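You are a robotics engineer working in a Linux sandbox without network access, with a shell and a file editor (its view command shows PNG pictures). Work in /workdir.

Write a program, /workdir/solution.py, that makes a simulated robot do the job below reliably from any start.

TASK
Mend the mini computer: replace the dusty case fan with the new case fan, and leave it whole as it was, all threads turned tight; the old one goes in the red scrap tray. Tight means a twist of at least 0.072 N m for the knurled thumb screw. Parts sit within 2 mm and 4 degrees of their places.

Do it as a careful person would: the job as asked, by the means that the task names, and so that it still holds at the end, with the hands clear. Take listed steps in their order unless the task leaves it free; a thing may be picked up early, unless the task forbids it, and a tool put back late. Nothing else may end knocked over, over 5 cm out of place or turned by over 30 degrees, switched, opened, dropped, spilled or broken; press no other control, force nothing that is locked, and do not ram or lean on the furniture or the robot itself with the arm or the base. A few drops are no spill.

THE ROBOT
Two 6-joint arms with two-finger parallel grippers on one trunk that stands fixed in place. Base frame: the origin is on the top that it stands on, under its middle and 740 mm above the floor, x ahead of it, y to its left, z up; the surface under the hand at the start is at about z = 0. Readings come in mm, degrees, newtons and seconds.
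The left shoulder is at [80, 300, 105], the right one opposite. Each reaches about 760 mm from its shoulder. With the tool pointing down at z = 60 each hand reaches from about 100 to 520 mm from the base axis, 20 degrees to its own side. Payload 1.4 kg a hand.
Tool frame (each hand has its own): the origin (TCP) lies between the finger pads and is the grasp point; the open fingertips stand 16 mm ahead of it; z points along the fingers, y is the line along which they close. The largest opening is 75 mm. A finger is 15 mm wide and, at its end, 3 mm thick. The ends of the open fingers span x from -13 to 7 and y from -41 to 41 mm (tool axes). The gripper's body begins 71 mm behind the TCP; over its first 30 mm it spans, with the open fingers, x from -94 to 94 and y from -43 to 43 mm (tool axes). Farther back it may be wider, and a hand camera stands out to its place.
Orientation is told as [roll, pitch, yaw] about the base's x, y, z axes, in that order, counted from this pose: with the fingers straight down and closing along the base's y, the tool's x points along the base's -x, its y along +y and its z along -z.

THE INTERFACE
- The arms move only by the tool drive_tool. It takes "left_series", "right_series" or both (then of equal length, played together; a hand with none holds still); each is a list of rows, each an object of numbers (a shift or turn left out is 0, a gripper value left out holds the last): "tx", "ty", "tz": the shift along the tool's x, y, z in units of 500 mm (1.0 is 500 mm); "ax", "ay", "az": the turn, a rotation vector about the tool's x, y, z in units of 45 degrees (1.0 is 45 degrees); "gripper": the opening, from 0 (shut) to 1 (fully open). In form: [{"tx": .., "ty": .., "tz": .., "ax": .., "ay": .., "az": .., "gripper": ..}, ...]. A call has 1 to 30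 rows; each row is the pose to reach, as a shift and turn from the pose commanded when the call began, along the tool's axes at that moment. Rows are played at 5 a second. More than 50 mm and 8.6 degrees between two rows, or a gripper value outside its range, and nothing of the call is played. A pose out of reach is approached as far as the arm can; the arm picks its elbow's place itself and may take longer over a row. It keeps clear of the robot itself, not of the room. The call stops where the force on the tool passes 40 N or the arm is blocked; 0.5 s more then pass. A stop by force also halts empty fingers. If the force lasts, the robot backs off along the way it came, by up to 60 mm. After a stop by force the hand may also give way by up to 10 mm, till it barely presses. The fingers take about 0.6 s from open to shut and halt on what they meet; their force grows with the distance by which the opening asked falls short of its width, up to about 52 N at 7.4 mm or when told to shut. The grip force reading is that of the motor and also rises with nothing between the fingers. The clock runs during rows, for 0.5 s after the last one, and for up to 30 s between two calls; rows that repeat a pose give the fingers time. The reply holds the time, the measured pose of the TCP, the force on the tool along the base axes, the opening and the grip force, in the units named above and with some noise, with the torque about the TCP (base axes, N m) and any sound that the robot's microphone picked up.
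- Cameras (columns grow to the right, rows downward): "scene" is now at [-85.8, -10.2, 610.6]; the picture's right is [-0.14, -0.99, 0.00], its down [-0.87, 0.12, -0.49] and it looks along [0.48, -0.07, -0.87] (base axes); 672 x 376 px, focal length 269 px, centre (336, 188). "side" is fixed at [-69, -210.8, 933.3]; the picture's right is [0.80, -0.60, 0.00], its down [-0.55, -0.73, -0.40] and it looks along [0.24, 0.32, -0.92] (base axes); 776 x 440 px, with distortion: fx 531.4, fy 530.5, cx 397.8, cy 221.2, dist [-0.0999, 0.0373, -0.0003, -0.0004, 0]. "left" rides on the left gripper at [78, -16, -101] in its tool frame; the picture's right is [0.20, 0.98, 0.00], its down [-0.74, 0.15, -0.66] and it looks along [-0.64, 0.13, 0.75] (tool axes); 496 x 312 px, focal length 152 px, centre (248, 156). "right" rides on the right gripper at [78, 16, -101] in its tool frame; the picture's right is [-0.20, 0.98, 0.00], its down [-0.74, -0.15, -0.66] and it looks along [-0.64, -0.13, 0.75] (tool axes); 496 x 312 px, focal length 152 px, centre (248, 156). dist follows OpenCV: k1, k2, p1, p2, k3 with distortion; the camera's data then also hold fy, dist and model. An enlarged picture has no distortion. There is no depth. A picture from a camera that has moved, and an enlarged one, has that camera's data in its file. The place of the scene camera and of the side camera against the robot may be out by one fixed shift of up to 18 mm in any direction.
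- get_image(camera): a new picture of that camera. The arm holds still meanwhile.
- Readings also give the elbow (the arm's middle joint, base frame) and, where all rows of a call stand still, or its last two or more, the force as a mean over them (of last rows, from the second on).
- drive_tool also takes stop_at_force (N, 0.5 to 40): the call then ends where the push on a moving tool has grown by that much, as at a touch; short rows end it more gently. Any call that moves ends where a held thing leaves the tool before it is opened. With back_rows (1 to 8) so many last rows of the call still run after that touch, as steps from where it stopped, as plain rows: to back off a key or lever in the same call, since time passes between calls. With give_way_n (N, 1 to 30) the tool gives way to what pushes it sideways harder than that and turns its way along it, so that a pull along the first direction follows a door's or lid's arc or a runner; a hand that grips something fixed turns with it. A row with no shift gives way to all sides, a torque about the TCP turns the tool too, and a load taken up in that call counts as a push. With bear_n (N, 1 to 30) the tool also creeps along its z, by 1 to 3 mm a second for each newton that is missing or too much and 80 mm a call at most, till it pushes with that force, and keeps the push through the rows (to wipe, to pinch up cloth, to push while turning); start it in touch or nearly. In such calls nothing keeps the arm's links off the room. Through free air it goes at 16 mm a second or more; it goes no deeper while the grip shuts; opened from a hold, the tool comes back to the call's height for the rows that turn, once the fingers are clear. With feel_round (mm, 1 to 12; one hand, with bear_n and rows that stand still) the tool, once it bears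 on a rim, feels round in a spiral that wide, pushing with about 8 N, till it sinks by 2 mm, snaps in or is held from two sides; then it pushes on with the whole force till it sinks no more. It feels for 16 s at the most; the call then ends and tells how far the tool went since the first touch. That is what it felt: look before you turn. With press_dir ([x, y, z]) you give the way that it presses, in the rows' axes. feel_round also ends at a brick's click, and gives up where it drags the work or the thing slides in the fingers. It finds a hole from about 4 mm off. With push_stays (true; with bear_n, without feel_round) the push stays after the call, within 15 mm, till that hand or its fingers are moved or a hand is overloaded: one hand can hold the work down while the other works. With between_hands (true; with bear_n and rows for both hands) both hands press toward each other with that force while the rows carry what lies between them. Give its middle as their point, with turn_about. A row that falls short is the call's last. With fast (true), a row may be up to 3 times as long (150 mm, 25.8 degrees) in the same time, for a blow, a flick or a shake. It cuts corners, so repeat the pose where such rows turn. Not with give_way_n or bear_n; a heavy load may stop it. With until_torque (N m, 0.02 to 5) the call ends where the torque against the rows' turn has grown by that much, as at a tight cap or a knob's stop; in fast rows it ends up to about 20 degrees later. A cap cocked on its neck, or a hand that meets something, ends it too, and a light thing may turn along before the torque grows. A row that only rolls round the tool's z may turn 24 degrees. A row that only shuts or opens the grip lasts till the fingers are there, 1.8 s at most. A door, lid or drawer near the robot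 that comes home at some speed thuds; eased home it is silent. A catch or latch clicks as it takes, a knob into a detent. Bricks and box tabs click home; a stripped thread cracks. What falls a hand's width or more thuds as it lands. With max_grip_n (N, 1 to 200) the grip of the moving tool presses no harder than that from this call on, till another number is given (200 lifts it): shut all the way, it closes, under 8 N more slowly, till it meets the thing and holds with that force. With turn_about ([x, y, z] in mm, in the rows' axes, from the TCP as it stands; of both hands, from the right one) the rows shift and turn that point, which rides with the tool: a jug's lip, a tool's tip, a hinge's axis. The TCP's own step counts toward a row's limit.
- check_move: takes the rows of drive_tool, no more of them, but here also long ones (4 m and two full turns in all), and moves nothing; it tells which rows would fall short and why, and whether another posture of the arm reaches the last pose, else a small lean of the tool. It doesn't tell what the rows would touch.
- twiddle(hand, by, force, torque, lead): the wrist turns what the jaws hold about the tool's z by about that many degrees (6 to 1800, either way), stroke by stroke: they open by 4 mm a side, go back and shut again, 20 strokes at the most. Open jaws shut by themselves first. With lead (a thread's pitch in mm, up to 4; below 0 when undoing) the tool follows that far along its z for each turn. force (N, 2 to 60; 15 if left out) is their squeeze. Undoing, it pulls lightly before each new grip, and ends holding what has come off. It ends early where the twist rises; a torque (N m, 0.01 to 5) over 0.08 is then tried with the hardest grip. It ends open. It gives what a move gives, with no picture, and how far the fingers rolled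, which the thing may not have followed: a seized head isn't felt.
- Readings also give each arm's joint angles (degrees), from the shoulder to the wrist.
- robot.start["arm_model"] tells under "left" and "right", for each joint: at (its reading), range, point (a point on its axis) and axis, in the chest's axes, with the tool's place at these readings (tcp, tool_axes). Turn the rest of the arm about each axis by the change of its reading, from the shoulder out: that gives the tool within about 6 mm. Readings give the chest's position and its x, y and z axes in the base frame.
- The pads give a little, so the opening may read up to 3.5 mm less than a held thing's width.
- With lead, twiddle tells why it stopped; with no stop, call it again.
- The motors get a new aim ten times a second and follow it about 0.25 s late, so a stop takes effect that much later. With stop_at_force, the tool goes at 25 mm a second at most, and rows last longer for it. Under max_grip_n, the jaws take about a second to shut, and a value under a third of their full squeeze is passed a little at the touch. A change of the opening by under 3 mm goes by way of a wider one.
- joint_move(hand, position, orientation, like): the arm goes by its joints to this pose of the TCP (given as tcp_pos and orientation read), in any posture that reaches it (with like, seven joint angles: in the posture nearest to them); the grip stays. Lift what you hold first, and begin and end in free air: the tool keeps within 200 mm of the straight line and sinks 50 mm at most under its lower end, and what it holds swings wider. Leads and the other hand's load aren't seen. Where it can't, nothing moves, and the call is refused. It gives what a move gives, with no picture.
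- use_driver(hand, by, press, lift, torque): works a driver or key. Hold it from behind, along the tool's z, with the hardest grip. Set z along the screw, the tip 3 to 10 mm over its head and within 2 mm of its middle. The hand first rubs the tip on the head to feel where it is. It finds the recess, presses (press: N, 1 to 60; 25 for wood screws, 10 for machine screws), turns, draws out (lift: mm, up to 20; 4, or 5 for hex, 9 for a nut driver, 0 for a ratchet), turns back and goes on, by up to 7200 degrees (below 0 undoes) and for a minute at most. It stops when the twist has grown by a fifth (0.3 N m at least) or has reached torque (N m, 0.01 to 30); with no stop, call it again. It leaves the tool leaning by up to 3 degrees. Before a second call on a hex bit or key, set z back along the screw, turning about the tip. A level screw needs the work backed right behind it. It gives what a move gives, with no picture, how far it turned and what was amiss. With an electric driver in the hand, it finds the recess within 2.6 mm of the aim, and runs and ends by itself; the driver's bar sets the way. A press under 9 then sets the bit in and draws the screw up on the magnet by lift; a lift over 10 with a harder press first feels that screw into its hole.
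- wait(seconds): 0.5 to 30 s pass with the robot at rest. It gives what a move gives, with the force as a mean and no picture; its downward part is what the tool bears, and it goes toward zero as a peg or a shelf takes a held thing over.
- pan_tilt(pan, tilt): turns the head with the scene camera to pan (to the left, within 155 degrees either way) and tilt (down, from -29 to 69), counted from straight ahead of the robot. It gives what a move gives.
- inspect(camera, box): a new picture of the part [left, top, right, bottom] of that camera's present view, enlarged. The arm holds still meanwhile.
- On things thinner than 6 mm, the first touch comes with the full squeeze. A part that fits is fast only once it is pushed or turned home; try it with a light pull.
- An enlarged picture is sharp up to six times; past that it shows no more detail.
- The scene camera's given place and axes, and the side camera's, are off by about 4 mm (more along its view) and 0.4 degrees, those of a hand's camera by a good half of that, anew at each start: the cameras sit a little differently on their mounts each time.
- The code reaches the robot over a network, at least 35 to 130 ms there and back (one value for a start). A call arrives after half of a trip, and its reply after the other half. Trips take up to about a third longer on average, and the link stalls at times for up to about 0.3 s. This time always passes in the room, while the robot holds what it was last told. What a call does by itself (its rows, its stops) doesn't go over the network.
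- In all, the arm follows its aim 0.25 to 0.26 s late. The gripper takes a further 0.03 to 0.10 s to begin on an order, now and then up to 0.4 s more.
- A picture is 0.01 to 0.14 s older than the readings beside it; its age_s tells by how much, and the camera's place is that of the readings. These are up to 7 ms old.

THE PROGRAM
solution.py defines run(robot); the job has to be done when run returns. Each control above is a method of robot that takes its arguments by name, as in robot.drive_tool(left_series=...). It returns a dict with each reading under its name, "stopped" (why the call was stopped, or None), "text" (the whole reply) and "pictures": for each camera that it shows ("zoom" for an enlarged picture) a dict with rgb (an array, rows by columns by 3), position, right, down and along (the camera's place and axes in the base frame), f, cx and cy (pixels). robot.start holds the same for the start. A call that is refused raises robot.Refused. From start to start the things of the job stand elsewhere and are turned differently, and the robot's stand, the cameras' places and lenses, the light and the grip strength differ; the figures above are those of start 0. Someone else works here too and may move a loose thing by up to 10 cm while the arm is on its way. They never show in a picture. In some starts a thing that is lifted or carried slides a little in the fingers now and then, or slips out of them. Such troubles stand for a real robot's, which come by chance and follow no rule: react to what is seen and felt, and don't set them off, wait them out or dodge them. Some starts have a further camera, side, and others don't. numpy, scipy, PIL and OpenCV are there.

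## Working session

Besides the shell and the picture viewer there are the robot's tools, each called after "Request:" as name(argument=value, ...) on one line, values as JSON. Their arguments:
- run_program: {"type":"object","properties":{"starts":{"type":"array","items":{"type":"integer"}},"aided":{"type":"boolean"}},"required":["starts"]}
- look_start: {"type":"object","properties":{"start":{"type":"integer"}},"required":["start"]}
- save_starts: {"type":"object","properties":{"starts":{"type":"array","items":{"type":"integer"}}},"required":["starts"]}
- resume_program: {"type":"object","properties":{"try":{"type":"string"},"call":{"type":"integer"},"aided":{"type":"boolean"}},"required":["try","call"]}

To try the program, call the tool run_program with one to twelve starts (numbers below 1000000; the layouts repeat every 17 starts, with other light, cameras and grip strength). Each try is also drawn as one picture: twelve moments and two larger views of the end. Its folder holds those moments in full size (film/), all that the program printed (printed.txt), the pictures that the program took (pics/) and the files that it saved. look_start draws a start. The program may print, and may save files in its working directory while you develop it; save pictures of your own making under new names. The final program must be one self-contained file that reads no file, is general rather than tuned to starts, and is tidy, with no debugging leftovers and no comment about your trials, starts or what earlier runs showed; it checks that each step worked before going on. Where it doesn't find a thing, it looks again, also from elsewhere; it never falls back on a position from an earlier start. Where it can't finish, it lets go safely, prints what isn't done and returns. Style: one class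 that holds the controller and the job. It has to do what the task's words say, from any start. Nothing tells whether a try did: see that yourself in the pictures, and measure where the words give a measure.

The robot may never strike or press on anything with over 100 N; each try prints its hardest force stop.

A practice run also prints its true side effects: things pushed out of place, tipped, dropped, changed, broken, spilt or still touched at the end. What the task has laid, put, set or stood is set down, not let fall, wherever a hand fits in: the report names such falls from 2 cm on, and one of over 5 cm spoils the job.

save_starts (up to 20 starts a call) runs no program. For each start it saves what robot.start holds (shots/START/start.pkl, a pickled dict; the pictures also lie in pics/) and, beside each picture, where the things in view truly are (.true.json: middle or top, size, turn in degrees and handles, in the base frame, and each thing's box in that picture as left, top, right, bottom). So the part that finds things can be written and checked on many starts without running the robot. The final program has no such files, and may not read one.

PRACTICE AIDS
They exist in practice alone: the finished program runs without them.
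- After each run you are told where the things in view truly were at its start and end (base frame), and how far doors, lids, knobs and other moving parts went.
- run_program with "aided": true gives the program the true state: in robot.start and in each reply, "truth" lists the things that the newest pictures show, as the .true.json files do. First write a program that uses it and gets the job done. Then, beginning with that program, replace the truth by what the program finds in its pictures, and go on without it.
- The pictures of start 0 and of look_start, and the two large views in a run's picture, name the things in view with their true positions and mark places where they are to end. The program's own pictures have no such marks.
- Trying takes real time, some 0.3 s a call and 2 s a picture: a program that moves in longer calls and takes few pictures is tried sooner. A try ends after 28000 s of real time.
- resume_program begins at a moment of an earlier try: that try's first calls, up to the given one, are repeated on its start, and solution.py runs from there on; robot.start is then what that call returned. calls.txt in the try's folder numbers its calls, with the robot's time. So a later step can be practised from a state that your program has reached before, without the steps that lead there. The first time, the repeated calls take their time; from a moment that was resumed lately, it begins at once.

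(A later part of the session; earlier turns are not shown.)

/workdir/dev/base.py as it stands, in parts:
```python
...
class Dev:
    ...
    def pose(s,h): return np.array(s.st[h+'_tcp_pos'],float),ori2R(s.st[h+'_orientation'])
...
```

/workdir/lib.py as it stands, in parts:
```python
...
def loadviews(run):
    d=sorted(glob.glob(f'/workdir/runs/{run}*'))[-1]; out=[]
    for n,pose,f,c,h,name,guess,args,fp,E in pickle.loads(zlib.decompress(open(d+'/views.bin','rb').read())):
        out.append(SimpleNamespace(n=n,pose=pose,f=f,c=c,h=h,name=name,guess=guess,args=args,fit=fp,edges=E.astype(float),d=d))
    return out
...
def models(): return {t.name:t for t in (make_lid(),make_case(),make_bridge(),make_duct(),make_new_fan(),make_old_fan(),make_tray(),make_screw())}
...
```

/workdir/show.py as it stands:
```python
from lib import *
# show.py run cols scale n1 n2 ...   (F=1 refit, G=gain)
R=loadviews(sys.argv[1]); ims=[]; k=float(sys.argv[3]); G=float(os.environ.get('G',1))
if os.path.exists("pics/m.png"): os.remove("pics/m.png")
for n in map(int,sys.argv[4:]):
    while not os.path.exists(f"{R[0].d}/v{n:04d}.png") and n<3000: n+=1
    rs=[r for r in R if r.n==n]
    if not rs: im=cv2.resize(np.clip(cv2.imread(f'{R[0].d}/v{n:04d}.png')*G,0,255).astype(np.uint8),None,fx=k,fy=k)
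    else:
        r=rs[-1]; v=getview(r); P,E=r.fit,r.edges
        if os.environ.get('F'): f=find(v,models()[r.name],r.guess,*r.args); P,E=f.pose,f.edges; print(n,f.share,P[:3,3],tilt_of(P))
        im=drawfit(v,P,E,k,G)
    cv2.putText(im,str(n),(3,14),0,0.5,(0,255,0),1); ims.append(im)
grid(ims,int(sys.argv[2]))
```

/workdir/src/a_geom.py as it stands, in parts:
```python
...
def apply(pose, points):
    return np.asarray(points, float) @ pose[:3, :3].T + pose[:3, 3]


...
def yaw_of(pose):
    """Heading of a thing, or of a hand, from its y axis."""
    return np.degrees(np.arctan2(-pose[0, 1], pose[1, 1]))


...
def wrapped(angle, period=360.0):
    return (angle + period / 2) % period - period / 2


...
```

Request:
run_program(starts=[2,3,5,7,11,14], aided=true)

```text
start 2: the program ran to its end; ended at 1628 s after 1013 calls; force stops 0; side effects: none; picture: runs/020_start2/film.png
truly, at the start (base frame, mm): new case fan middle [231.0, 199.0, 5.0], turned -116.0 degrees; mini computer lid middle [265.0, 30.0, 63.0], turned -90.0 degrees; knurled thumb screw middle [206.0, -29.0, 63.0], turned -90.0 degrees; scrap top [238.0, -120.0, 4.0], turned -1.0 degrees; green cross screwdriver middle [381.0, 385.0, 70.0], turned -90.0 degrees; screwdriver foot middle [380.0, 385.0, 20.0], turned -90.0 degrees; netbook blower middle [288.0, 380.0, 4.0], turned -90.0 degrees; screw rail middle [200.0, 365.0, 9.0], turned -90.0 degrees; leaflet middle [477.0, 61.0, 133.0], turned -93.0 degrees; flat netbook battery middle [290.0, 492.0, 17.0], turned 0.0 degrees; battery rest middle [290.0, 485.0, 6.0], turned 0.0 degrees; red scrap tray middle [238.0, -120.0, 15.0], turned -1.0 degrees; mini computer middle [265.0, 30.0, 29.0], turned -90.0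 degrees; black pack lid middle [345.0, -660.0, 14.0], turned -90.0 degrees; nickel contact plate middle [167.0, -590.0, 15.0], turned -90.0 degrees; green guard board middle [222.0, -650.0, 15.0], turned -90.0 degrees
truly, at the end (base frame, mm): new case fan middle [249.0, 170.0, 5.0], turned -91.0 degrees; orange air duct middle [331.0, 219.0, 5.0], turned 180.0 degrees; blue drive bridge middle [137.0, 52.0, 7.0], turned -90.0 degrees; mini computer lid middle [280.0, -283.0, 11.0], turned -90.0 degrees; knurled thumb screw middle [220.0, -342.0, 13.0], turned 92.0 degrees; dusty case fan middle [239.0, -120.0, 9.0], turned -1.0 degrees; scrap top [238.0, -120.0, 4.0], turned -1.0 degrees; mini computer middle [265.0, 30.0, 29.0], turned -90.0 degrees; nickel contact plate middle [167.0, -590.0, 15.0], turned -90.0 degrees; nickel contact plate middle [167.0, -630.0, 15.0], turned -90.0 degrees; screw rail middle [200.0, 365.0, 9.0], turned -90.0 degrees; slotted parts block middle [182.0, -650.0, 7.0], turned -90.0 degrees; netbook blower middle [288.0, 380.0, 4.0], turned -90.0 degrees; nickel contact plate middle [167.0, -670.0, 15.0], turned -90.0 degrees; green guard board middle [222.0, -650.0, 15.0], turned -90.0 degrees; leaflet middle [477.0, 61.0, 133.0], turned -93.0 degrees
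the new fan does not go into its seat
the new fan does not go into its seat
the new fan does not go into its seat
the new fan does not go into its seat
the new fan does not go into its seat
the new fan does not go into its seat
Not done: fit the new fan; fit the air duct; fit the drive bridge; fit the lid; tighten the thumb screw

start 3: the program ran to its end; ended at 1809 s after 1131 calls; force stops 0; side effects: none; picture: runs/020_start3/film.png
truly, at the start (base frame, mm): new case fan middle [208.0, 189.0, 5.0], turned 86.0 degrees; mini computer lid middle [265.0, 30.0, 63.0], turned -90.0 degrees; knurled thumb screw middle [206.0, -29.0, 63.0], turned -90.0 degrees; scrap top [240.0, -170.0, 4.0], turned -90.0 degrees; green cross screwdriver middle [381.0, 385.0, 70.0], turned -90.0 degrees; screwdriver foot middle [380.0, 385.0, 20.0], turned -90.0 degrees; netbook blower middle [288.0, 380.0, 4.0], turned -90.0 degrees; red scrap tray middle [240.0, -170.0, 15.0], turned -90.0 degrees; screw rail middle [200.0, 365.0, 9.0], turned -90.0 degrees; flat netbook battery middle [290.0, 492.0, 17.0], turned 0.0 degrees; battery rest middle [290.0, 485.0, 6.0], turned 0.0 degrees; leaflet middle [485.0, 26.0, 133.0], turned -94.0 degrees; mini computer middle [265.0, 30.0, 29.0], turned -90.0 degrees; black pack lid middle [345.0, -660.0, 14.0], turned -90.0 degrees; nickel contact plate middle [167.0, -590.0, 15.0], turned -90.0 degrees; green guard board middle [222.0, -650.0, 15.0], turned -90.0 degrees
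truly, at the end (base frame, mm): new case fan middle [218.0, 167.0, 5.0], turned 90.0 degrees; orange air duct middle [328.0, 214.0, 5.0], turned -91.0 degrees; blue drive bridge middle [129.0, 50.0, 7.0], turned -91.0 degrees; mini computer lid middle [292.0, -350.0, 11.0], turned -91.0 degrees; knurled thumb screw middle [233.0, -410.0, 13.0], turned 89.0 degrees; dusty case fan middle [242.0, -170.0, 9.0], turned 0.0 degrees; scrap top [240.0, -170.0, 4.0], turned -90.0 degrees; mini computer middle [264.0, 30.0, 29.0], turned -90.0 degrees; nickel contact plate middle [167.0, -590.0, 15.0], turned -90.0 degrees; nickel contact plate middle [167.0, -630.0, 15.0], turned -90.0 degrees; screw rail middle [200.0, 365.0, 9.0], turned -90.0 degrees; slotted parts block middle [182.0, -650.0, 7.0], turned -90.0 degrees; nickel contact plate middle [167.0, -670.0, 15.0], turned -90.0 degrees; green guard board middle [222.0, -650.0, 15.0], turned -90.0 degrees; netbook blower middle [288.0, 380.0, 4.0], turned -90.0 degrees; green cross screwdriver middle [381.0, 385.0, 70.0], turned -90.0 degrees
the fingers did not get the lid
the fingers did not get the lid
the new fan does not go into its seat
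the new fan does not go into its seat
the new fan does not go into its seat
the new fan does not go into its seat
the new fan does not go into its seat
the new fan does not go into its seat
Not done: fit the new fan; fit the air duct; fit the drive bridge; fit the lid; tighten the thumb screw

start 5: the program ran to its end; ended at 847 s after 420 calls; force stops 0; side effects: none; picture: runs/020_start5/film.png
truly, at the start (base frame, mm): new case fan middle [129.0, 14.0, 5.0], turned 44.0 degrees; mini computer lid middle [265.0, -70.0, 63.0], turned -90.0 degrees; knurled thumb screw middle [206.0, -129.0, 63.0], turned -90.0 degrees; scrap top [240.0, -270.0, 4.0], turned -90.0 degrees; green cross screwdriver middle [381.0, 285.0, 70.0], turned -90.0 degrees; screwdriver foot middle [380.0, 285.0, 20.0], turned -90.0 degrees; red scrap tray middle [240.0, -270.0, 15.0], turned -90.0 degrees; netbook blower middle [288.0, 280.0, 4.0], turned -90.0 degrees; flat netbook battery middle [290.0, 392.0, 17.0], turned 0.0 degrees; screw rail middle [200.0, 265.0, 9.0], turned -90.0 degrees; leaflet middle [469.0, -98.0, 133.0], turned -88.0 degrees; mini computer middle [265.0, -70.0, 29.0], turned -90.0 degrees; leaflet middle [539.0, 600.0, 133.0], turned -90.0 degrees; blue netbook middle [285.0, 600.0, 13.0], turned -90.0 degrees; nickel contact plate middle [167.0, -690.0, 15.0], turned -90.0 degrees
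truly, at the end (base frame, mm): new case fan middle [129.0, 14.0, 5.0], turned 44.0 degrees; orange air duct middle [136.0, 107.0, 5.0], turned -91.0 degrees; blue drive bridge middle [97.0, -106.0, 7.0], turned 179.0 degrees; mini computer lid middle [393.0, -455.0, 11.0], turned 180.0 degrees; knurled thumb screw middle [333.0, -394.0, 13.0], turned -11.0 degrees; dusty case fan middle [239.0, -273.0, 9.0], turned -90.0 degrees; scrap top [240.0, -270.0, 4.0], turned -90.0 degrees; mini computer middle [265.0, -70.0, 29.0], turned -90.0 degrees; nickel contact plate middle [167.0, -690.0, 15.0], turned -90.0 degrees; screw rail middle [200.0, 265.0, 9.0], turned -90.0 degrees; nickel contact plate middle [167.0, -730.0, 15.0], turned -90.0 degrees; red scrap tray middle [240.0, -270.0, 15.0], turned -90.0 degrees; slotted parts block middle [182.0, -750.0, 7.0], turned -90.0 degrees; green guard board middle [222.0, -750.0, 15.0], turned -90.0 degrees; nickel contact plate middle [167.0, -770.0, 15.0], turned -90.0 degrees; netbook blower middle [288.0, 280.0, 4.0], turned -90.0 degrees
something is in the way under the air duct
the fingers did not get the new fan
the fingers did not get the new fan
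the fingers did not get the new fan
the fingers did not get the new fan
the fingers did not get the new fan
the fingers did not get the new fan
Not done: fit the new fan; fit the air duct; fit the drive bridge; fit the lid; tighten the thumb screw

start 7: the program ran to its end; ended at 1179 s after 593 calls; force stops 0; side effects: none; picture: runs/020_start7/film.png
truly, at the start (base frame, mm): new case fan middle [24.0, 137.0, 5.0], turned 52.0 degrees; mini computer lid middle [265.0, 130.0, 63.0], turned -90.0 degrees; knurled thumb screw middle [206.0, 71.0, 63.0], turned -90.0 degrees; scrap top [240.0, -70.0, 4.0], turned -90.0 degrees; green cross screwdriver middle [381.0, 485.0, 70.0], turned -90.0 degrees; leaflet middle [471.0, -31.0, 133.0], turned -85.0 degrees; screwdriver foot middle [380.0, 485.0, 20.0], turned -90.0 degrees; mini computer middle [265.0, 130.0, 29.0], turned -90.0 degrees; netbook blower middle [288.0, 480.0, 4.0], turned -90.0 degrees; red scrap tray middle [240.0, -70.0, 15.0], turned -90.0 degrees; screw rail middle [200.0, 465.0, 9.0], turned -90.0 degrees; flat netbook battery middle [290.0, 592.0, 17.0], turned 0.0 degrees; battery rest middle [290.0, 585.0, 6.0], turned 0.0 degrees; black pack lid middle [345.0, -560.0, 14.0], turned -90.0 degrees; nickel contact plate middle [167.0, -490.0, 15.0], turned -90.0 degrees; green guard board middle [222.0, -550.0, 15.0], turned -90.0 degrees
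truly, at the end (base frame, mm): new case fan middle [244.0, 139.0, 25.0], turned -179.0 degrees; orange air duct middle [274.0, 141.0, 35.0], turned -89.0 degrees; blue drive bridge middle [254.0, 129.0, 49.0], turned -88.0 degrees; mini computer lid middle [328.0, 329.0, 11.0], turned -93.0 degrees; knurled thumb screw middle [268.0, 274.0, 13.0], turned 76.0 degrees; dusty case fan middle [244.0, -73.0, 9.0], turned -180.0 degrees; scrap top [240.0, -70.0, 4.0], turned -90.0 degrees; nickel contact plate middle [167.0, -490.0, 15.0], turned -90.0 degrees; green cross screwdriver middle [381.0, 485.0, 70.0], turned -90.0 degrees; nickel contact plate middle [167.0, -530.0, 15.0], turned -90.0 degrees; nickel contact plate middle [167.0, -570.0, 15.0], turned -90.0 degrees; slotted parts block middle [182.0, -550.0, 7.0], turned -90.0 degrees; netbook blower middle [288.0, 480.0, 4.0], turned -90.0 degrees; screwdriver foot middle [380.0, 485.0, 20.0], turned -90.0 degrees; green guard board middle [222.0, -550.0, 15.0], turned -90.0 degrees; screw rail middle [200.0, 465.0, 9.0], turned -90.0 degrees
the computer is not where it was
the computer is not where it was
the computer is not where it was
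the computer is not where it was
the computer is not where it was
the computer is not where it was
Not done: fit the lid; tighten the thumb screw

start 11: the program ran to its end; ended at 1192 s after 588 calls; force stops 0; side effects: none; picture: runs/020_start11/film.png
truly, at the start (base frame, mm): new case fan middle [137.0, 56.0, 5.0], turned 31.0 degrees; mini computer lid middle [265.0, 30.0, 63.0], turned -90.0 degrees; knurled thumb screw middle [206.0, -29.0, 63.0], turned -90.0 degrees; scrap top [240.0, -170.0, 4.0], turned -90.0 degrees; green cross screwdriver middle [381.0, 385.0, 70.0], turned -90.0 degrees; screwdriver foot middle [380.0, 385.0, 20.0], turned -90.0 degrees; netbook blower middle [288.0, 380.0, 4.0], turned -90.0 degrees; red scrap tray middle [240.0, -170.0, 15.0], turned -90.0 degrees; leaflet middle [487.0, 67.0, 133.0], turned -90.0 degrees; screw rail middle [200.0, 365.0, 9.0], turned -90.0 degrees; flat netbook battery middle [290.0, 492.0, 17.0], turned 0.0 degrees; mini computer middle [265.0, 30.0, 29.0], turned -90.0 degrees; black pack lid middle [345.0, -660.0, 14.0], turned -90.0 degrees; nickel contact plate middle [167.0, -590.0, 15.0], turned -90.0 degrees; green guard board middle [222.0, -650.0, 15.0], turned -90.0 degrees; nickel contact plate middle [167.0, -630.0, 15.0], turned -90.0 degrees
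truly, at the end (base frame, mm): new case fan middle [243.0, 42.0, 25.0], turned -90.0 degrees; orange air duct middle [235.0, 56.0, 51.0], turned 73.0 degrees; blue drive bridge middle [257.0, 176.0, 7.0], turned 1.0 degrees; mini computer lid middle [295.0, -352.0, 11.0], turned -89.0 degrees; knurled thumb screw middle [236.0, -412.0, 13.0], turned 97.0 degrees; dusty case fan middle [241.0, -170.0, 9.0], turned 0.0 degrees; scrap top [240.0, -170.0, 4.0], turned -90.0 degrees; mini computer middle [265.0, 30.0, 29.0], turned -90.0 degrees; nickel contact plate middle [167.0, -590.0, 15.0], turned -90.0 degrees; nickel contact plate middle [167.0, -630.0, 15.0], turned -90.0 degrees; slotted parts block middle [182.0, -650.0, 7.0], turned -90.0 degrees; red scrap tray middle [240.0, -170.0, 15.0], turned -90.0 degrees; green guard board middle [222.0, -650.0, 15.0], turned -90.0 degrees; nickel contact plate middle [167.0, -670.0, 15.0], turned -90.0 degrees; leaflet middle [487.0, 67.0, 133.0], turned -90.0 degrees; black pack lid middle [345.0, -660.0, 14.0], turned -90.0 degrees
something is in the way under the air duct
the fingers did not get the new fan
the left arm did not arrive: stopped in row 8 (left hand): the held thing left the tool; the commanded pose is now the measured one
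the air duct is not where it was
the air duct is not where it was
the air duct is not where it was
the air duct is not where it was
the left arm did not arrive: stopped in row 15 (left hand): the held thing left the tool; the commanded pose is now the measured one
Not done: fit the air duct; fit the drive bridge; fit the lid; tighten the thumb screw

start 14: the program ran to its end; ended at 244 s after 102 calls; force stops 0; side effects: none; picture: runs/020_start14/film.png
truly, at the start (base frame, mm): new case fan middle [143.0, 201.0, 5.0], turned 112.0 degrees; mini computer lid middle [215.0, -20.0, 63.0], turned -90.0 degrees; knurled thumb screw middle [156.0, -79.0, 63.0], turned -90.0 degrees; scrap top [190.0, -220.0, 4.0], turned -90.0 degrees; green cross screwdriver middle [331.0, 335.0, 70.0], turned -90.0 degrees; screwdriver foot middle [330.0, 335.0, 20.0], turned -90.0 degrees; red scrap tray middle [190.0, -220.0, 15.0], turned -90.0 degrees; netbook blower middle [238.0, 330.0, 4.0], turned -90.0 degrees; flat netbook battery middle [240.0, 442.0, 17.0], turned 0.0 degrees; leaflet middle [410.0, -73.0, 133.0], turned -89.0 degrees; screw rail middle [150.0, 315.0, 9.0], turned -90.0 degrees; mini computer middle [215.0, -20.0, 29.0], turned -90.0 degrees; leaflet middle [489.0, 650.0, 133.0], turned -90.0 degrees; blue netbook middle [235.0, 650.0, 13.0], turned -90.0 degrees; nickel contact plate middle [117.0, -640.0, 15.0], turned -90.0 degrees; black pack lid middle [295.0, -710.0, 14.0], turned -90.0 degrees
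truly, at the end (base frame, mm): new case fan middle [143.0, 201.0, 5.0], turned 112.0 degrees; mini computer lid middle [215.0, -20.0, 63.0], turned -90.0 degrees; knurled thumb screw middle [156.0, -79.0, 63.0], turned -90.0 degrees; scrap top [190.0, -220.0, 4.0], turned -90.0 degrees; flat netbook battery middle [240.0, 442.0, 17.0], turned 0.0 degrees; nickel contact plate middle [117.0, -640.0, 15.0], turned -90.0 degrees; screw rail middle [150.0, 315.0, 9.0], turned -90.0 degrees; blue netbook middle [235.0, 650.0, 13.0], turned -90.0 degrees; nickel contact plate middle [117.0, -680.0, 15.0], turned -90.0 degrees; netbook blower middle [238.0, 330.0, 4.0], turned -90.0 degrees; green cross screwdriver middle [331.0, 335.0, 70.0], turned -90.0 degrees; green guard board middle [172.0, -700.0, 15.0], turned -90.0 degrees; slotted parts block middle [132.0, -700.0, 7.0], turned -90.0 degrees; nickel contact plate middle [117.0, -720.0, 15.0], turned -90.0 degrees; screwdriver foot middle [330.0, 335.0, 20.0], turned -90.0 degrees; red scrap tray middle [190.0, -220.0, 15.0], turned -90.0 degrees
the right arm did not arrive: it fell short
the right arm did not arrive: it fell short
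the right arm did not arrive: it fell short
the right arm did not arrive: it fell short
the right arm did not arrive: it fell short
the right arm did not arrive: it fell short
Not done: find the things; undo the thumb screw; take off the lid; take off the drive bridge; take off the air duct; put the dusty fan in the scrap tray; fit the new fan; fit the air duct; fit the drive bridge; fit the lid; tighten the thumb screw
```

```bash
cd /workdir && cat > R <<'EOF'
#!/bin/bash
# R run k n : the n log lines before the k-th RAISED
V=$V ./L $1 | grep -v " learn \| feel -> \|TRUTH\| SURVEY" | awk -v k=$2 -v n=$3 '{a[NR]=$0} /RAISED/{c++; if(c==k){for(i=NR-n;i<=NR;i++)print a[i]; exit}}' | sed -E 's/^ ?([0-9]+) [0-9]+ (fit [0-9]+ )?/\1 /; s/ [0-9.]+s$//; s/stop_at_force/sf/; s/share //; s/hits //; s/: the force on the tool changed.*//' | cut -c1-${W:-150}
EOF
chmod +x R; ./R 020_start2 1 22; echo; V=1 ./R 020_start3 1 9; echo; V=1 ./R 020_start5 1 9;  V=1 ./R 020_start5 2 8; echo; ./R 020_start7 1 4; echo; V=1 ./R 020_start14 1 4
```

```text
374 glide miss [0.1 0.3 -0.4 0.2 -0. -0.]
375 left new fan r6 0.94 139/180 (246.7,43.5,40.3 y0.1 t0.3) d [-0. 0.1 0.1 0.1 -0. -0.]
376 left computer r6 0.86 200/428 (268.7,31.1,-0.1 y0.1 t0.1) d [-0. 0. 0.1 0.2 0.3 0.]
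376 misfit -> [0.52,20.34,0.35]
377 glide miss [0.6 -0.7 -0.6 -0. -0.4 -0.]
378 left new fan r6 0.92 136/180 (247.5,42.3,40.4 y0.1 t0.3) d [0. -0. -0. -0.1 0.1 -0.]
379 left computer r6 0.85 219/428 (268.7,31.2,-0.2 y0.1 t0.1) d [-0. 0.1 -0.1 -0. 0. -0.]
379 misfit -> [1.06,20.49,0.35]
380 glide miss [0.7 -0.8 -0.5 -0.1 -0.4 -0.]
381 left new fan r6 0.92 135/180 (247.5,42.2,40.4 y0.1 t0.3) d [-0. -0. -0. -0. 0. -0.]
382 left computer r6 0.86 217/428 (268.7,31.1,-0.0 y0.1 t0.1) d [-0. 0. 0.1 0. 0.1 -0.]
382 misfit -> [1.05,20.39,0.40]
383 glide miss [-0.3 0.4 -0.3 0.2 0. 0.1]
384 left new fan r6 0.94 138/180 (246.5,43.5,40.8 y0.2 t0.3) d [0. 0. 0. 0.1 -0.1 0.]
385 left computer r6 0.86 200/428 (269.0,31.2,0.2 y0.2 t0.1) d [0.3 0.1 0.2 -0.1 -0.1 0.1]
385 misfit -> [0.54,20.68,0.38]
386 . l 19 {'sf': 7} [245.8,49.3,38.8] F [-1.6,0.1,1.8] Tz 0.0 o 49.4 !! stopped in row 16 (left hand)
386 feel miss [0.2 0.6 3.4 0. 0. 0.2]
387 left new fan r6 0.89 130/180 (247.1,43.9,22.2 y0.4 t0.5) d [-0. 0.1 0.1 0.5 0.1 0.]
388 left computer r6 0.87 184/428 (268.9,30.9,0.2 y0.1 t0.3) d [-0.1 -0.3 0.1 0.3 0.2 -0.1]
388 misfit -> [1.20,1.89,0.32]
389 feel miss [-0. 0. -1.1 0.2 0.1 0.]
389 RAISED insert RuntimeError('the new fan does not go into its seat')

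169 right lid r12 0.98 409/648 (265.5,36.9,52.5 y0.2 t0.1) d [-0.9 1. 0.5 -0.1 0. 0.1]
170 . r 5 [268.0,26.0,95.9] F [5.5,5.9,2.1] Tz 0.05 o 59.5 
170 glide miss [0.6 -1.3 -1.4 -0.2 0.2 -0.3]
171 right lid r6 0.97 402/648 (267.0,36.9,52.4 y0.2 t0.1) d [0.3 0.3 0.3 0.1 -0.1 -0.]
172 . r 5 [267.7,27.5,96.5] F [1.7,-0.1,-1.8] Tz -0.01 o 59.5 
172 glide miss [-0. -0.1 -1.1 0. 0.1 -0.1]
173 right lid r6 0.97 401/648 (267.4,37.0,52.0 y0.2 t0.0) d [0.2 0.1 -0.3 0. -0. -0.]
174 . r 13 {'sf': 8} [269.2,29.0,96.9] F [-1.9,-2.6,0.1] Tz 0.03 o 59.5 !! stopped in row 3 (right hand)
174 feel miss [1. 1.5 13.6 0.4 -0.2 -0.1]
174 RAISED pick RuntimeError('the fingers did not get the lid')

242 . r 9 [100.3,96.1,50.6] F [-0.9,-2.5,1.0] Tz 0.04 o 53.4 
242 glide miss [1. 0.1 -2.3 -0.1 -0.1 -0.2]
243 right air duct r6 0.85 148/199 (97.3,112.1,32.7 y-0.2 t0.7) d [0.3 -0. -0. -0.2 -0.6 0.1]
244 . r 30 {'sf': 4} [101.5,95.0,23.3] F [-1.1,-2.7,0.0] Tz -0.05 o 53.4 !! stopped in row 21 (right hand)
244 feel miss [0.5 -0.7 12.3 0. 0.1 -0.1]
245 . r 13 {'sf': 4} [100.9,96.2,23.8] F [-1.7,-6.5,-0.7] Tz 0.01 o 53.4 !! stopped in row 2 (right hand)
245 feel miss [0.8 0.5 12.8 0.2 0. -0.1]
246 . r 13 {'sf': 4} [100.9,96.6,23.3] F [-1.3,-6.1,-1.8] Tz -0.04 o 53.4 !! stopped in row 3 (right hand)
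246 feel miss [0.2 0.6 12.2 0.2 0.3 0.1]
246 RAISED set_down RuntimeError('something is in the way under the air duct')
323 . l 5 [129.9,16.9,36.9] F [1.6,-1.9,-1.7] Tz -0.05 o 61.2 
323 glide miss [1.7 0.5 -1.1 0.4 -0.2 0.3]
324 left new fan r6 0.95 172/272 (137.8,15.9,0.8 y-45.3 t0.3) d [0.2 -0.1 0.3 -0.1 0.1 -0.]
325 . l 5 [129.6,15.8,37.9] F [1.7,-0.5,-2.3] Tz 0.05 o 61.2 
325 glide miss [0.7 -0.6 -0.6 0.1 0.1 -0.]
326 left new fan r6 0.97 174/272 (137.8,15.9,0.7 y-45.3 t0.3) d [-0. 0. -0.1 0. 0. -0.]
327 . l 14 {'sf': 8} [128.7,17.1,32.0] F [-0.8,1.3,0.4] Tz 0.02 o 61.2 !! stopped in row 8 (left hand)
327 feel miss [0.3 0.6 8.3 0.3 0.2 -0.]
327 RAISED pick RuntimeError('the fingers did not get the new fan')

419 left lid r6 0.88 355/648 (300.7,330.6,79.2 y-0.3 t0.5) d [-0.4 0.6 0.6 -0. 0. 0.1]
421 left lid r6 0.84 339/648 (289.3,139.4,78.7 y3.6 t0.2) d [0.1 0. -0. 0. -0.2 0.]
422 left computer r6 0.18 20/428 (249.9,137.3,0.9 y3.9 t0.3) d [-0. 0.5 0.4 0.2 0. 0.1]
423 left computer r18 0.21 22/428 (255.2,136.5,3.6 y4.3 t2.2) d [5.3 -0.3 3.1 2. 0.8 0.5]
423 RAISED build_in RuntimeError('the computer is not where it was')

41 right lid r12 0.98 401/648 (216.6,-21.5,53.4 y1.4 t0.2) d [3.3 -3.4 1.4 0.3 -0.2 0.]
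42 . r 22 [161.7,-127.0,155.0] F [1.2,3.8,2.3] Tz 0.09 o 75.1 
43 right lid r12 0.95 366/648 (218.7,-16.4,51.3 y1.8 t0.4) d [0.4 -0.4 -1.3 -0.3 0.1 0.]
44 . r 30 [140.9,-472.7,166.3] F [0.6,1.1,0.3] Tz -0.07 o 75.1 
44 RAISED calibrate RuntimeError('the right arm did not arrive: it fell short')
```

```bash
cd /workdir && for s in 2 3 7 11; do echo "s$s"; ./L 020_start$s | grep -v learn | awk '/feel miss/{f=$0; n=NR} /misfit/ && NR-n<5{printf "%s:%s ", $1,$5}' | cut -c1-600; echo; done; V=1 ./L 020_start2 283 312 | grep -v "learn\|fit\|feel ->" | cut -c1-130 | tail -14; F= G=1.3 python3 show.py 020_start2 3 1 387 388 302; ./L 020_start5 246 262 | grep "fit\|feel miss" | cut -c1-120 | head -5
```

```text
s2
302:[1.44,2.34,0.35] 327:[0.63,2.92,0.72] 337:[0.69,2.27,0.47] 353:[0.64,2.32,0.34] 369:[1.03,1.91,0.27] 388:[1.20,1.89,0.32] 439:[0.95,2.27,0.16] 452:[1.28,2.24,0.51] 471:[0.68,19.95,0.59] 484:[0.99,1.84,0.34] 497:[0.76,2.29,0.69] 510:[0.53,2.02,0.43] 579:[1.00,2.54,0.64] 610:[0.42,2.49,0.65] 629:[0.54,2.30,0.57] 648:[1.20,1.89,0.72] 702:[1.15,20.17,0.99] 724:[0.79,2.82,0.74] 734:[1.27,2.20,0.08] 750:[1.10,2.20,0.44] 769:[1.22,2.16,0.39] 782:[0.49,2.05,0.40] 826:[1.07,2.60,0.56] 842:[1.21,2.22,0.44] 855:[0.53,2.01,0.07] 868:[1.00,1.94,0.37] 884:[1.34,1.97,0.18] 897:[0.93,2.40,0.83] 942:[0.38,

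s3
363:[1.19,4.54,0.53] 400:[0.56,20.44,2.59] 431:[0.62,3.11,0.43] 451:[0.99,2.76,0.44] 476:[1.41,2.72,0.47] 498:[1.09,2.64,0.51] 542:[0.63,20.94,2.63] 561:[1.09,5.20,0.61] 586:[1.30,3.25,0.80] 600:[0.83,2.76,0.54] 613:[0.68,19.41,1.71] 629:[1.16,2.16,0.42] 674:[0.86,3.75,0.46] 690:[0.83,3.89,0.41] 700:[0.76,3.66,0.73] 713:[0.75,3.46,0.37] 726:[0.68,3.15,0.49] 739:[1.49,3.01,0.49] 781:[0.99,3.31,0.64] 800:[1.59,3.25,0.55] 810:[0.74,3.37,0.17] 832:[1.40,3.31,0.40] 854:[1.45,3.39,0.68] 873:[0.98,20.05,1.37] 915:[0.75,3.62,0.40] 931:[0.83,3.58,0.46] 950:[0.60,3.54,0.59] 966:[0.33,20.72,1.29] 982:[0.

s7
353:[0.69,0.83,0.20] 395:[0.55,0.94,0.22] 

s11

 294 653 . l 5 [246.0,48.0,59.6] F [-0.9,0.0,2.0] Tz -0.05 o 49.4 
 294 653 glide miss [0.1 -0.5 0.5 -0.1 -0. -0.]
 297 655 . l 5 [245.9,48.4,58.3] F [3.6,-6.1,-0.1] Tz -0.06 o 49.4 
 297 655 glide miss [-0. 0.5 -0.7 0. 0.2 -0.1]
 300 659 . l 19 {'stop_at_force': 7} [245.6,48.4,39.8] F [-0.1,0.7,1.8] Tz -0.01 o 49.4 !! stopped in row 16 (left hand): the forc
 300 659 feel miss [-0.2 0.6 4.1 0.3 0.1 0.1]
 303 664 . l 19 {'stop_at_force': 15} [245.8,49.0,60.9] F [0.1,-0.4,-3.1] Tz -0.01 o 49.4 
 303 664 feel miss [-0.1 0.1 -0.7 0. 0. 0.]
 304 666 . l 5 [244.0,46.7,63.9] F [-2.2,4.4,-1.4] Tz 0.01 o 49.4 
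 304 666 glide miss [-0.1 -0.7 0.4 -0.2 0.1 0.]
 307 668 . l 5 [245.3,48.8,59.1] F [2.0,-6.0,-0.8] Tz 0.05 o 49.4 
 307 668 glide miss [-1.1 0.2 -0.4 0.1 0.2 -0.1]
 310 670 . l 5 [246.6,48.2,58.4] F [3.5,-4.1,-0.4] Tz -0.07 o 49.4 
 310 670 glide miss [1.3 0.6 -0.4 0.1 -0.4 -0.1]
 246 557 feel miss [0.2 0.6 12.2 0.2 0.3 0.1]
 248 568 feel miss [0.2 0.6 49.4 -0.4 -0.1 0.5]
 254 580 fit 254 scene computer r9 share 0.93 hits 397/428 (275.4,-64.8,-0.1 y0.4 t0.3) d [0. 0. 0.1 0. -0. 0.] 0.2s
 255 580 fit 255 scene scrap tray r9 share 0.98 hits 116/236 (252.8,-264.1,3.0 y0.6 t0.2) d [0.1 -0. -0.1 -0. -0. -0.] 0
 256 580 fit 256 scene air duct r9 share 0.68 hits 135/199 (92.4,105.8,18.7 y7.1 t8.0) d [-3.8 -6.7 -23.7 -7.1 3.1 6.4] 
```

View /workdir/pics/m.png

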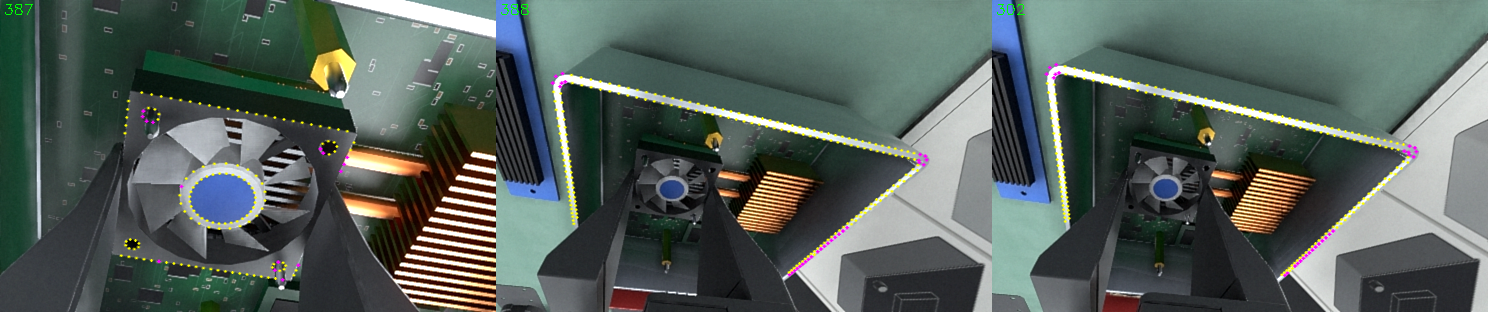

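```bash
cd /workdir && cat > t1.py <<'EOF'
from lib import *
for s in (2,3,7,11):
    R=loadviews(f'020_start{s}'); L={}
    for a,b in zip(R,R[1:]):
        if b.name=='computer' and a.name in('new fan','air duct','drive bridge') and a.pose[2,3]<400 and b.n==a.n+1:
            it=models()[a.name]; T=inv(b.fit@it.seat)@a.fit; l=np.r_[T[:3,3],wrapped(yaw_of(T),90)]
            if l[2]<6: L.setdefault(a.name,[]).append(np.r_[l,apply(inv(b.fit@it.seat),a.pose[:3,3])[:2]])
    for k,v in L.items(): print(s,k,len(v),np.mean(v,0),np.std(v,0)[:4])
EOF
python3 t1.py; ./R 020_start11 3 5; ./R 020_start11 4 14; ./R 020_start11 8 3; grep -A1 RAISED runs/020_start11/log.txt | grep -o "duct\[[^;]*" | tr '\n' ' '; V=1 ./L 020_start14 44 47 | cut -c1-250; G=1.3 python3 show.py 020_start7 3 1 421 422
```

```text
2 new fan 34 [  0.3    0.79   2.34  -0.01 -18.11  83.41] [0.2  0.31 0.31 0.17]
3 new fan 31 [  0.71   0.63   3.34  -0.01 -13.88  78.99] [0.24 0.37 0.59 0.18]
7 new fan 1 [ -0.18  -1.26  -1.45  -0.71 -13.86  71.22] [0. 0. 0. 0.]
7 air duct 1 [ -0.46  -0.41   0.89   0.03 -76.49 -14.36] [0. 0. 0. 0.]
7 drive bridge 1 [ -0.35   0.49   0.88   0.09 -16.81  75.34] [0. 0. 0. 0.]
11 new fan 1 [ -0.34  -0.27   0.02   0.16 -78.11  14.96] [0. 0. 0. 0.]
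397 feel miss [-0.2 -1. 0.8 -0.2 -0. -0.1]
399 feel miss [0.1 -0. -0.9 0.2 0. -0.1]
400 glide miss [0.2 -0.4 -0.7 0.2 0. -0.2]
401 left air duct r6 0.93 157/199 (131.8,-71.8,85.9 y-90.2 t0.6) d [-0.2 -0.9 -0.3 -0.1 -0.5 0.]
402 . l 24 [187.6,-22.5,109.2] F [-3.0,4.9,-1.6] Tz 0.03 o 33.8 !! stopped in row 8 (left hand): the held thing left the tool; the commanded pose is n
402 RAISED build_in RuntimeError('the left arm did not arrive: stopped in row 8 (left hand): the held thing left the tool; the commanded pose is now t
420 left air duct r6 0.73 146/199 (116.9,-71.1,5.7 y-80.9 t0.9) d [-2.4 -0.7 -1.3 0.1 -0. -0.]
421 left air duct r18 0.73 145/199 (116.9,-71.1,5.8 y-80.9 t0.9) d [-2.4 -0.7 -1.3 0.1 -0.1 -0.]
422 glide miss [0.3 0. 0.3 0.1 -0.2 -0.6]
423 left air duct r6 0.74 147/199 (117.1,-71.4,6.4 y-80.8 t0.9) d [0.2 -0.3 0.6 -0. -0.1 0.]
424 left air duct r18 0.73 146/199 (117.1,-71.4,6.5 y-80.8 t0.9) d [0.2 -0.3 0.7 -0.1 -0.2 0.]
425 feel miss [-0.2 0.3 0.3 0.1 -0.1 -0.]
427 feel miss [-0. 0.3 0.4 0.1 0. -0.]
428 glide miss [-0.2 0.5 -1.6 0.2 0. 0.2]
429 left air duct r6 0.65 111/199 (116.4,-70.5,85.6 y-80.3 t0.6) d [-0.4 0. -0.2 0. -0.4 0.3]
430 left air duct r18 0.63 106/199 (116.5,-70.5,85.7 y-80.3 t1.0) d [-0.3 -0. -0.1 -0.1 -0.9 0.3]
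431 left air duct r48 0.63 105/199 (116.5,-70.5,85.8 y-80.3 t0.8) d [-0.3 0.1 0. -0.1 -0.5 0.4]
433 left air duct r6 0.49 85/199 (277.7,37.8,87.7 y-1.5 t0.3) d [-0.3 -0. -0.1 0.1 0.5 -0.1]
434 left air duct r18 0.45 75/199 (276.0,36.9,91.4 y-2.2 t5.1) d [-2. -1. 3.5 -4.8 -1.4 -0.7]
435 left air duct r48 0.44 73/199 (275.7,36.7,91.7 y-2.2 t5.9) d [-2.2 -1.1 3.9 -5.7 -1.1 -0.7]
435 RAISED build_in RuntimeError('the air duct is not where it was')
586 left air duct r18 0.64 108/199 (130.7,48.4,87.0 y-89.6 t1.1) d [-0.2 -0.2 0.1 -0.1 -0.4 0.2]
587 left air duct r48 0.64 106/199 (130.7,48.5,87.1 y-89.5 t1.2) d [-0.2 -0.2 0.2 -0.2 -0.5 0.2]
588 . l 23 [234.5,54.3,108.0] F [3.9,-4.8,1.6] Tz 0.04 o 34.6 !! stopped in row 15 (left hand): the held thing left the tool; the commanded pose is no
588 RAISED build_in RuntimeError('the left arm did not arrive: stopped in row 15 (left hand): the held thing left the tool; the commanded pose is now 
duct[130, -66, 5]y-179 duct[130, -68, 5]y-179 duct[115, -69, 5]y10t180 duct[273, 42, 93]y90t180 duct[273, 43, 92]y90t180 duct[273, 43, 91]y90t180 duct[275, 44, 91]y89t179 duct[235, 56, 51]y73t157  44 117 . r 30 [140.9,-472.7,166.3] F [0.6,1.1,0.3] Tz -0.07 o 75.1 
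 44 117 RAISED calibrate RuntimeError('the right arm did not arrive: it fell short')
 44 117 TRUTH new[143,201,5]y112; lid[215,-20,63]y-90; screw[156,-79,63]y-90
 44 117 BACK_OFF 
 44 117 WAKE left 
 45 119 . l 6 [129.5,498.3,183.9] F [1.8,2.5,2.5] Tz 0.0 o 75.1 
 45 119 glide miss [0.2 -1.7 1.3 -0.3 -0.1 -0.1]
 46 120 . l 2 [129.5,498.3,183.9] F [0.6,2.5,3.2] Tz -0.04 o 75.1 
 47 126 . l 24 [274.1,292.0,170.2] F [1.8,0.7,1.3] Tz 0.07 o 75.1 
 47 126 glide miss [-0. -0.8 -2. 0. 0.1 -0.1]
```

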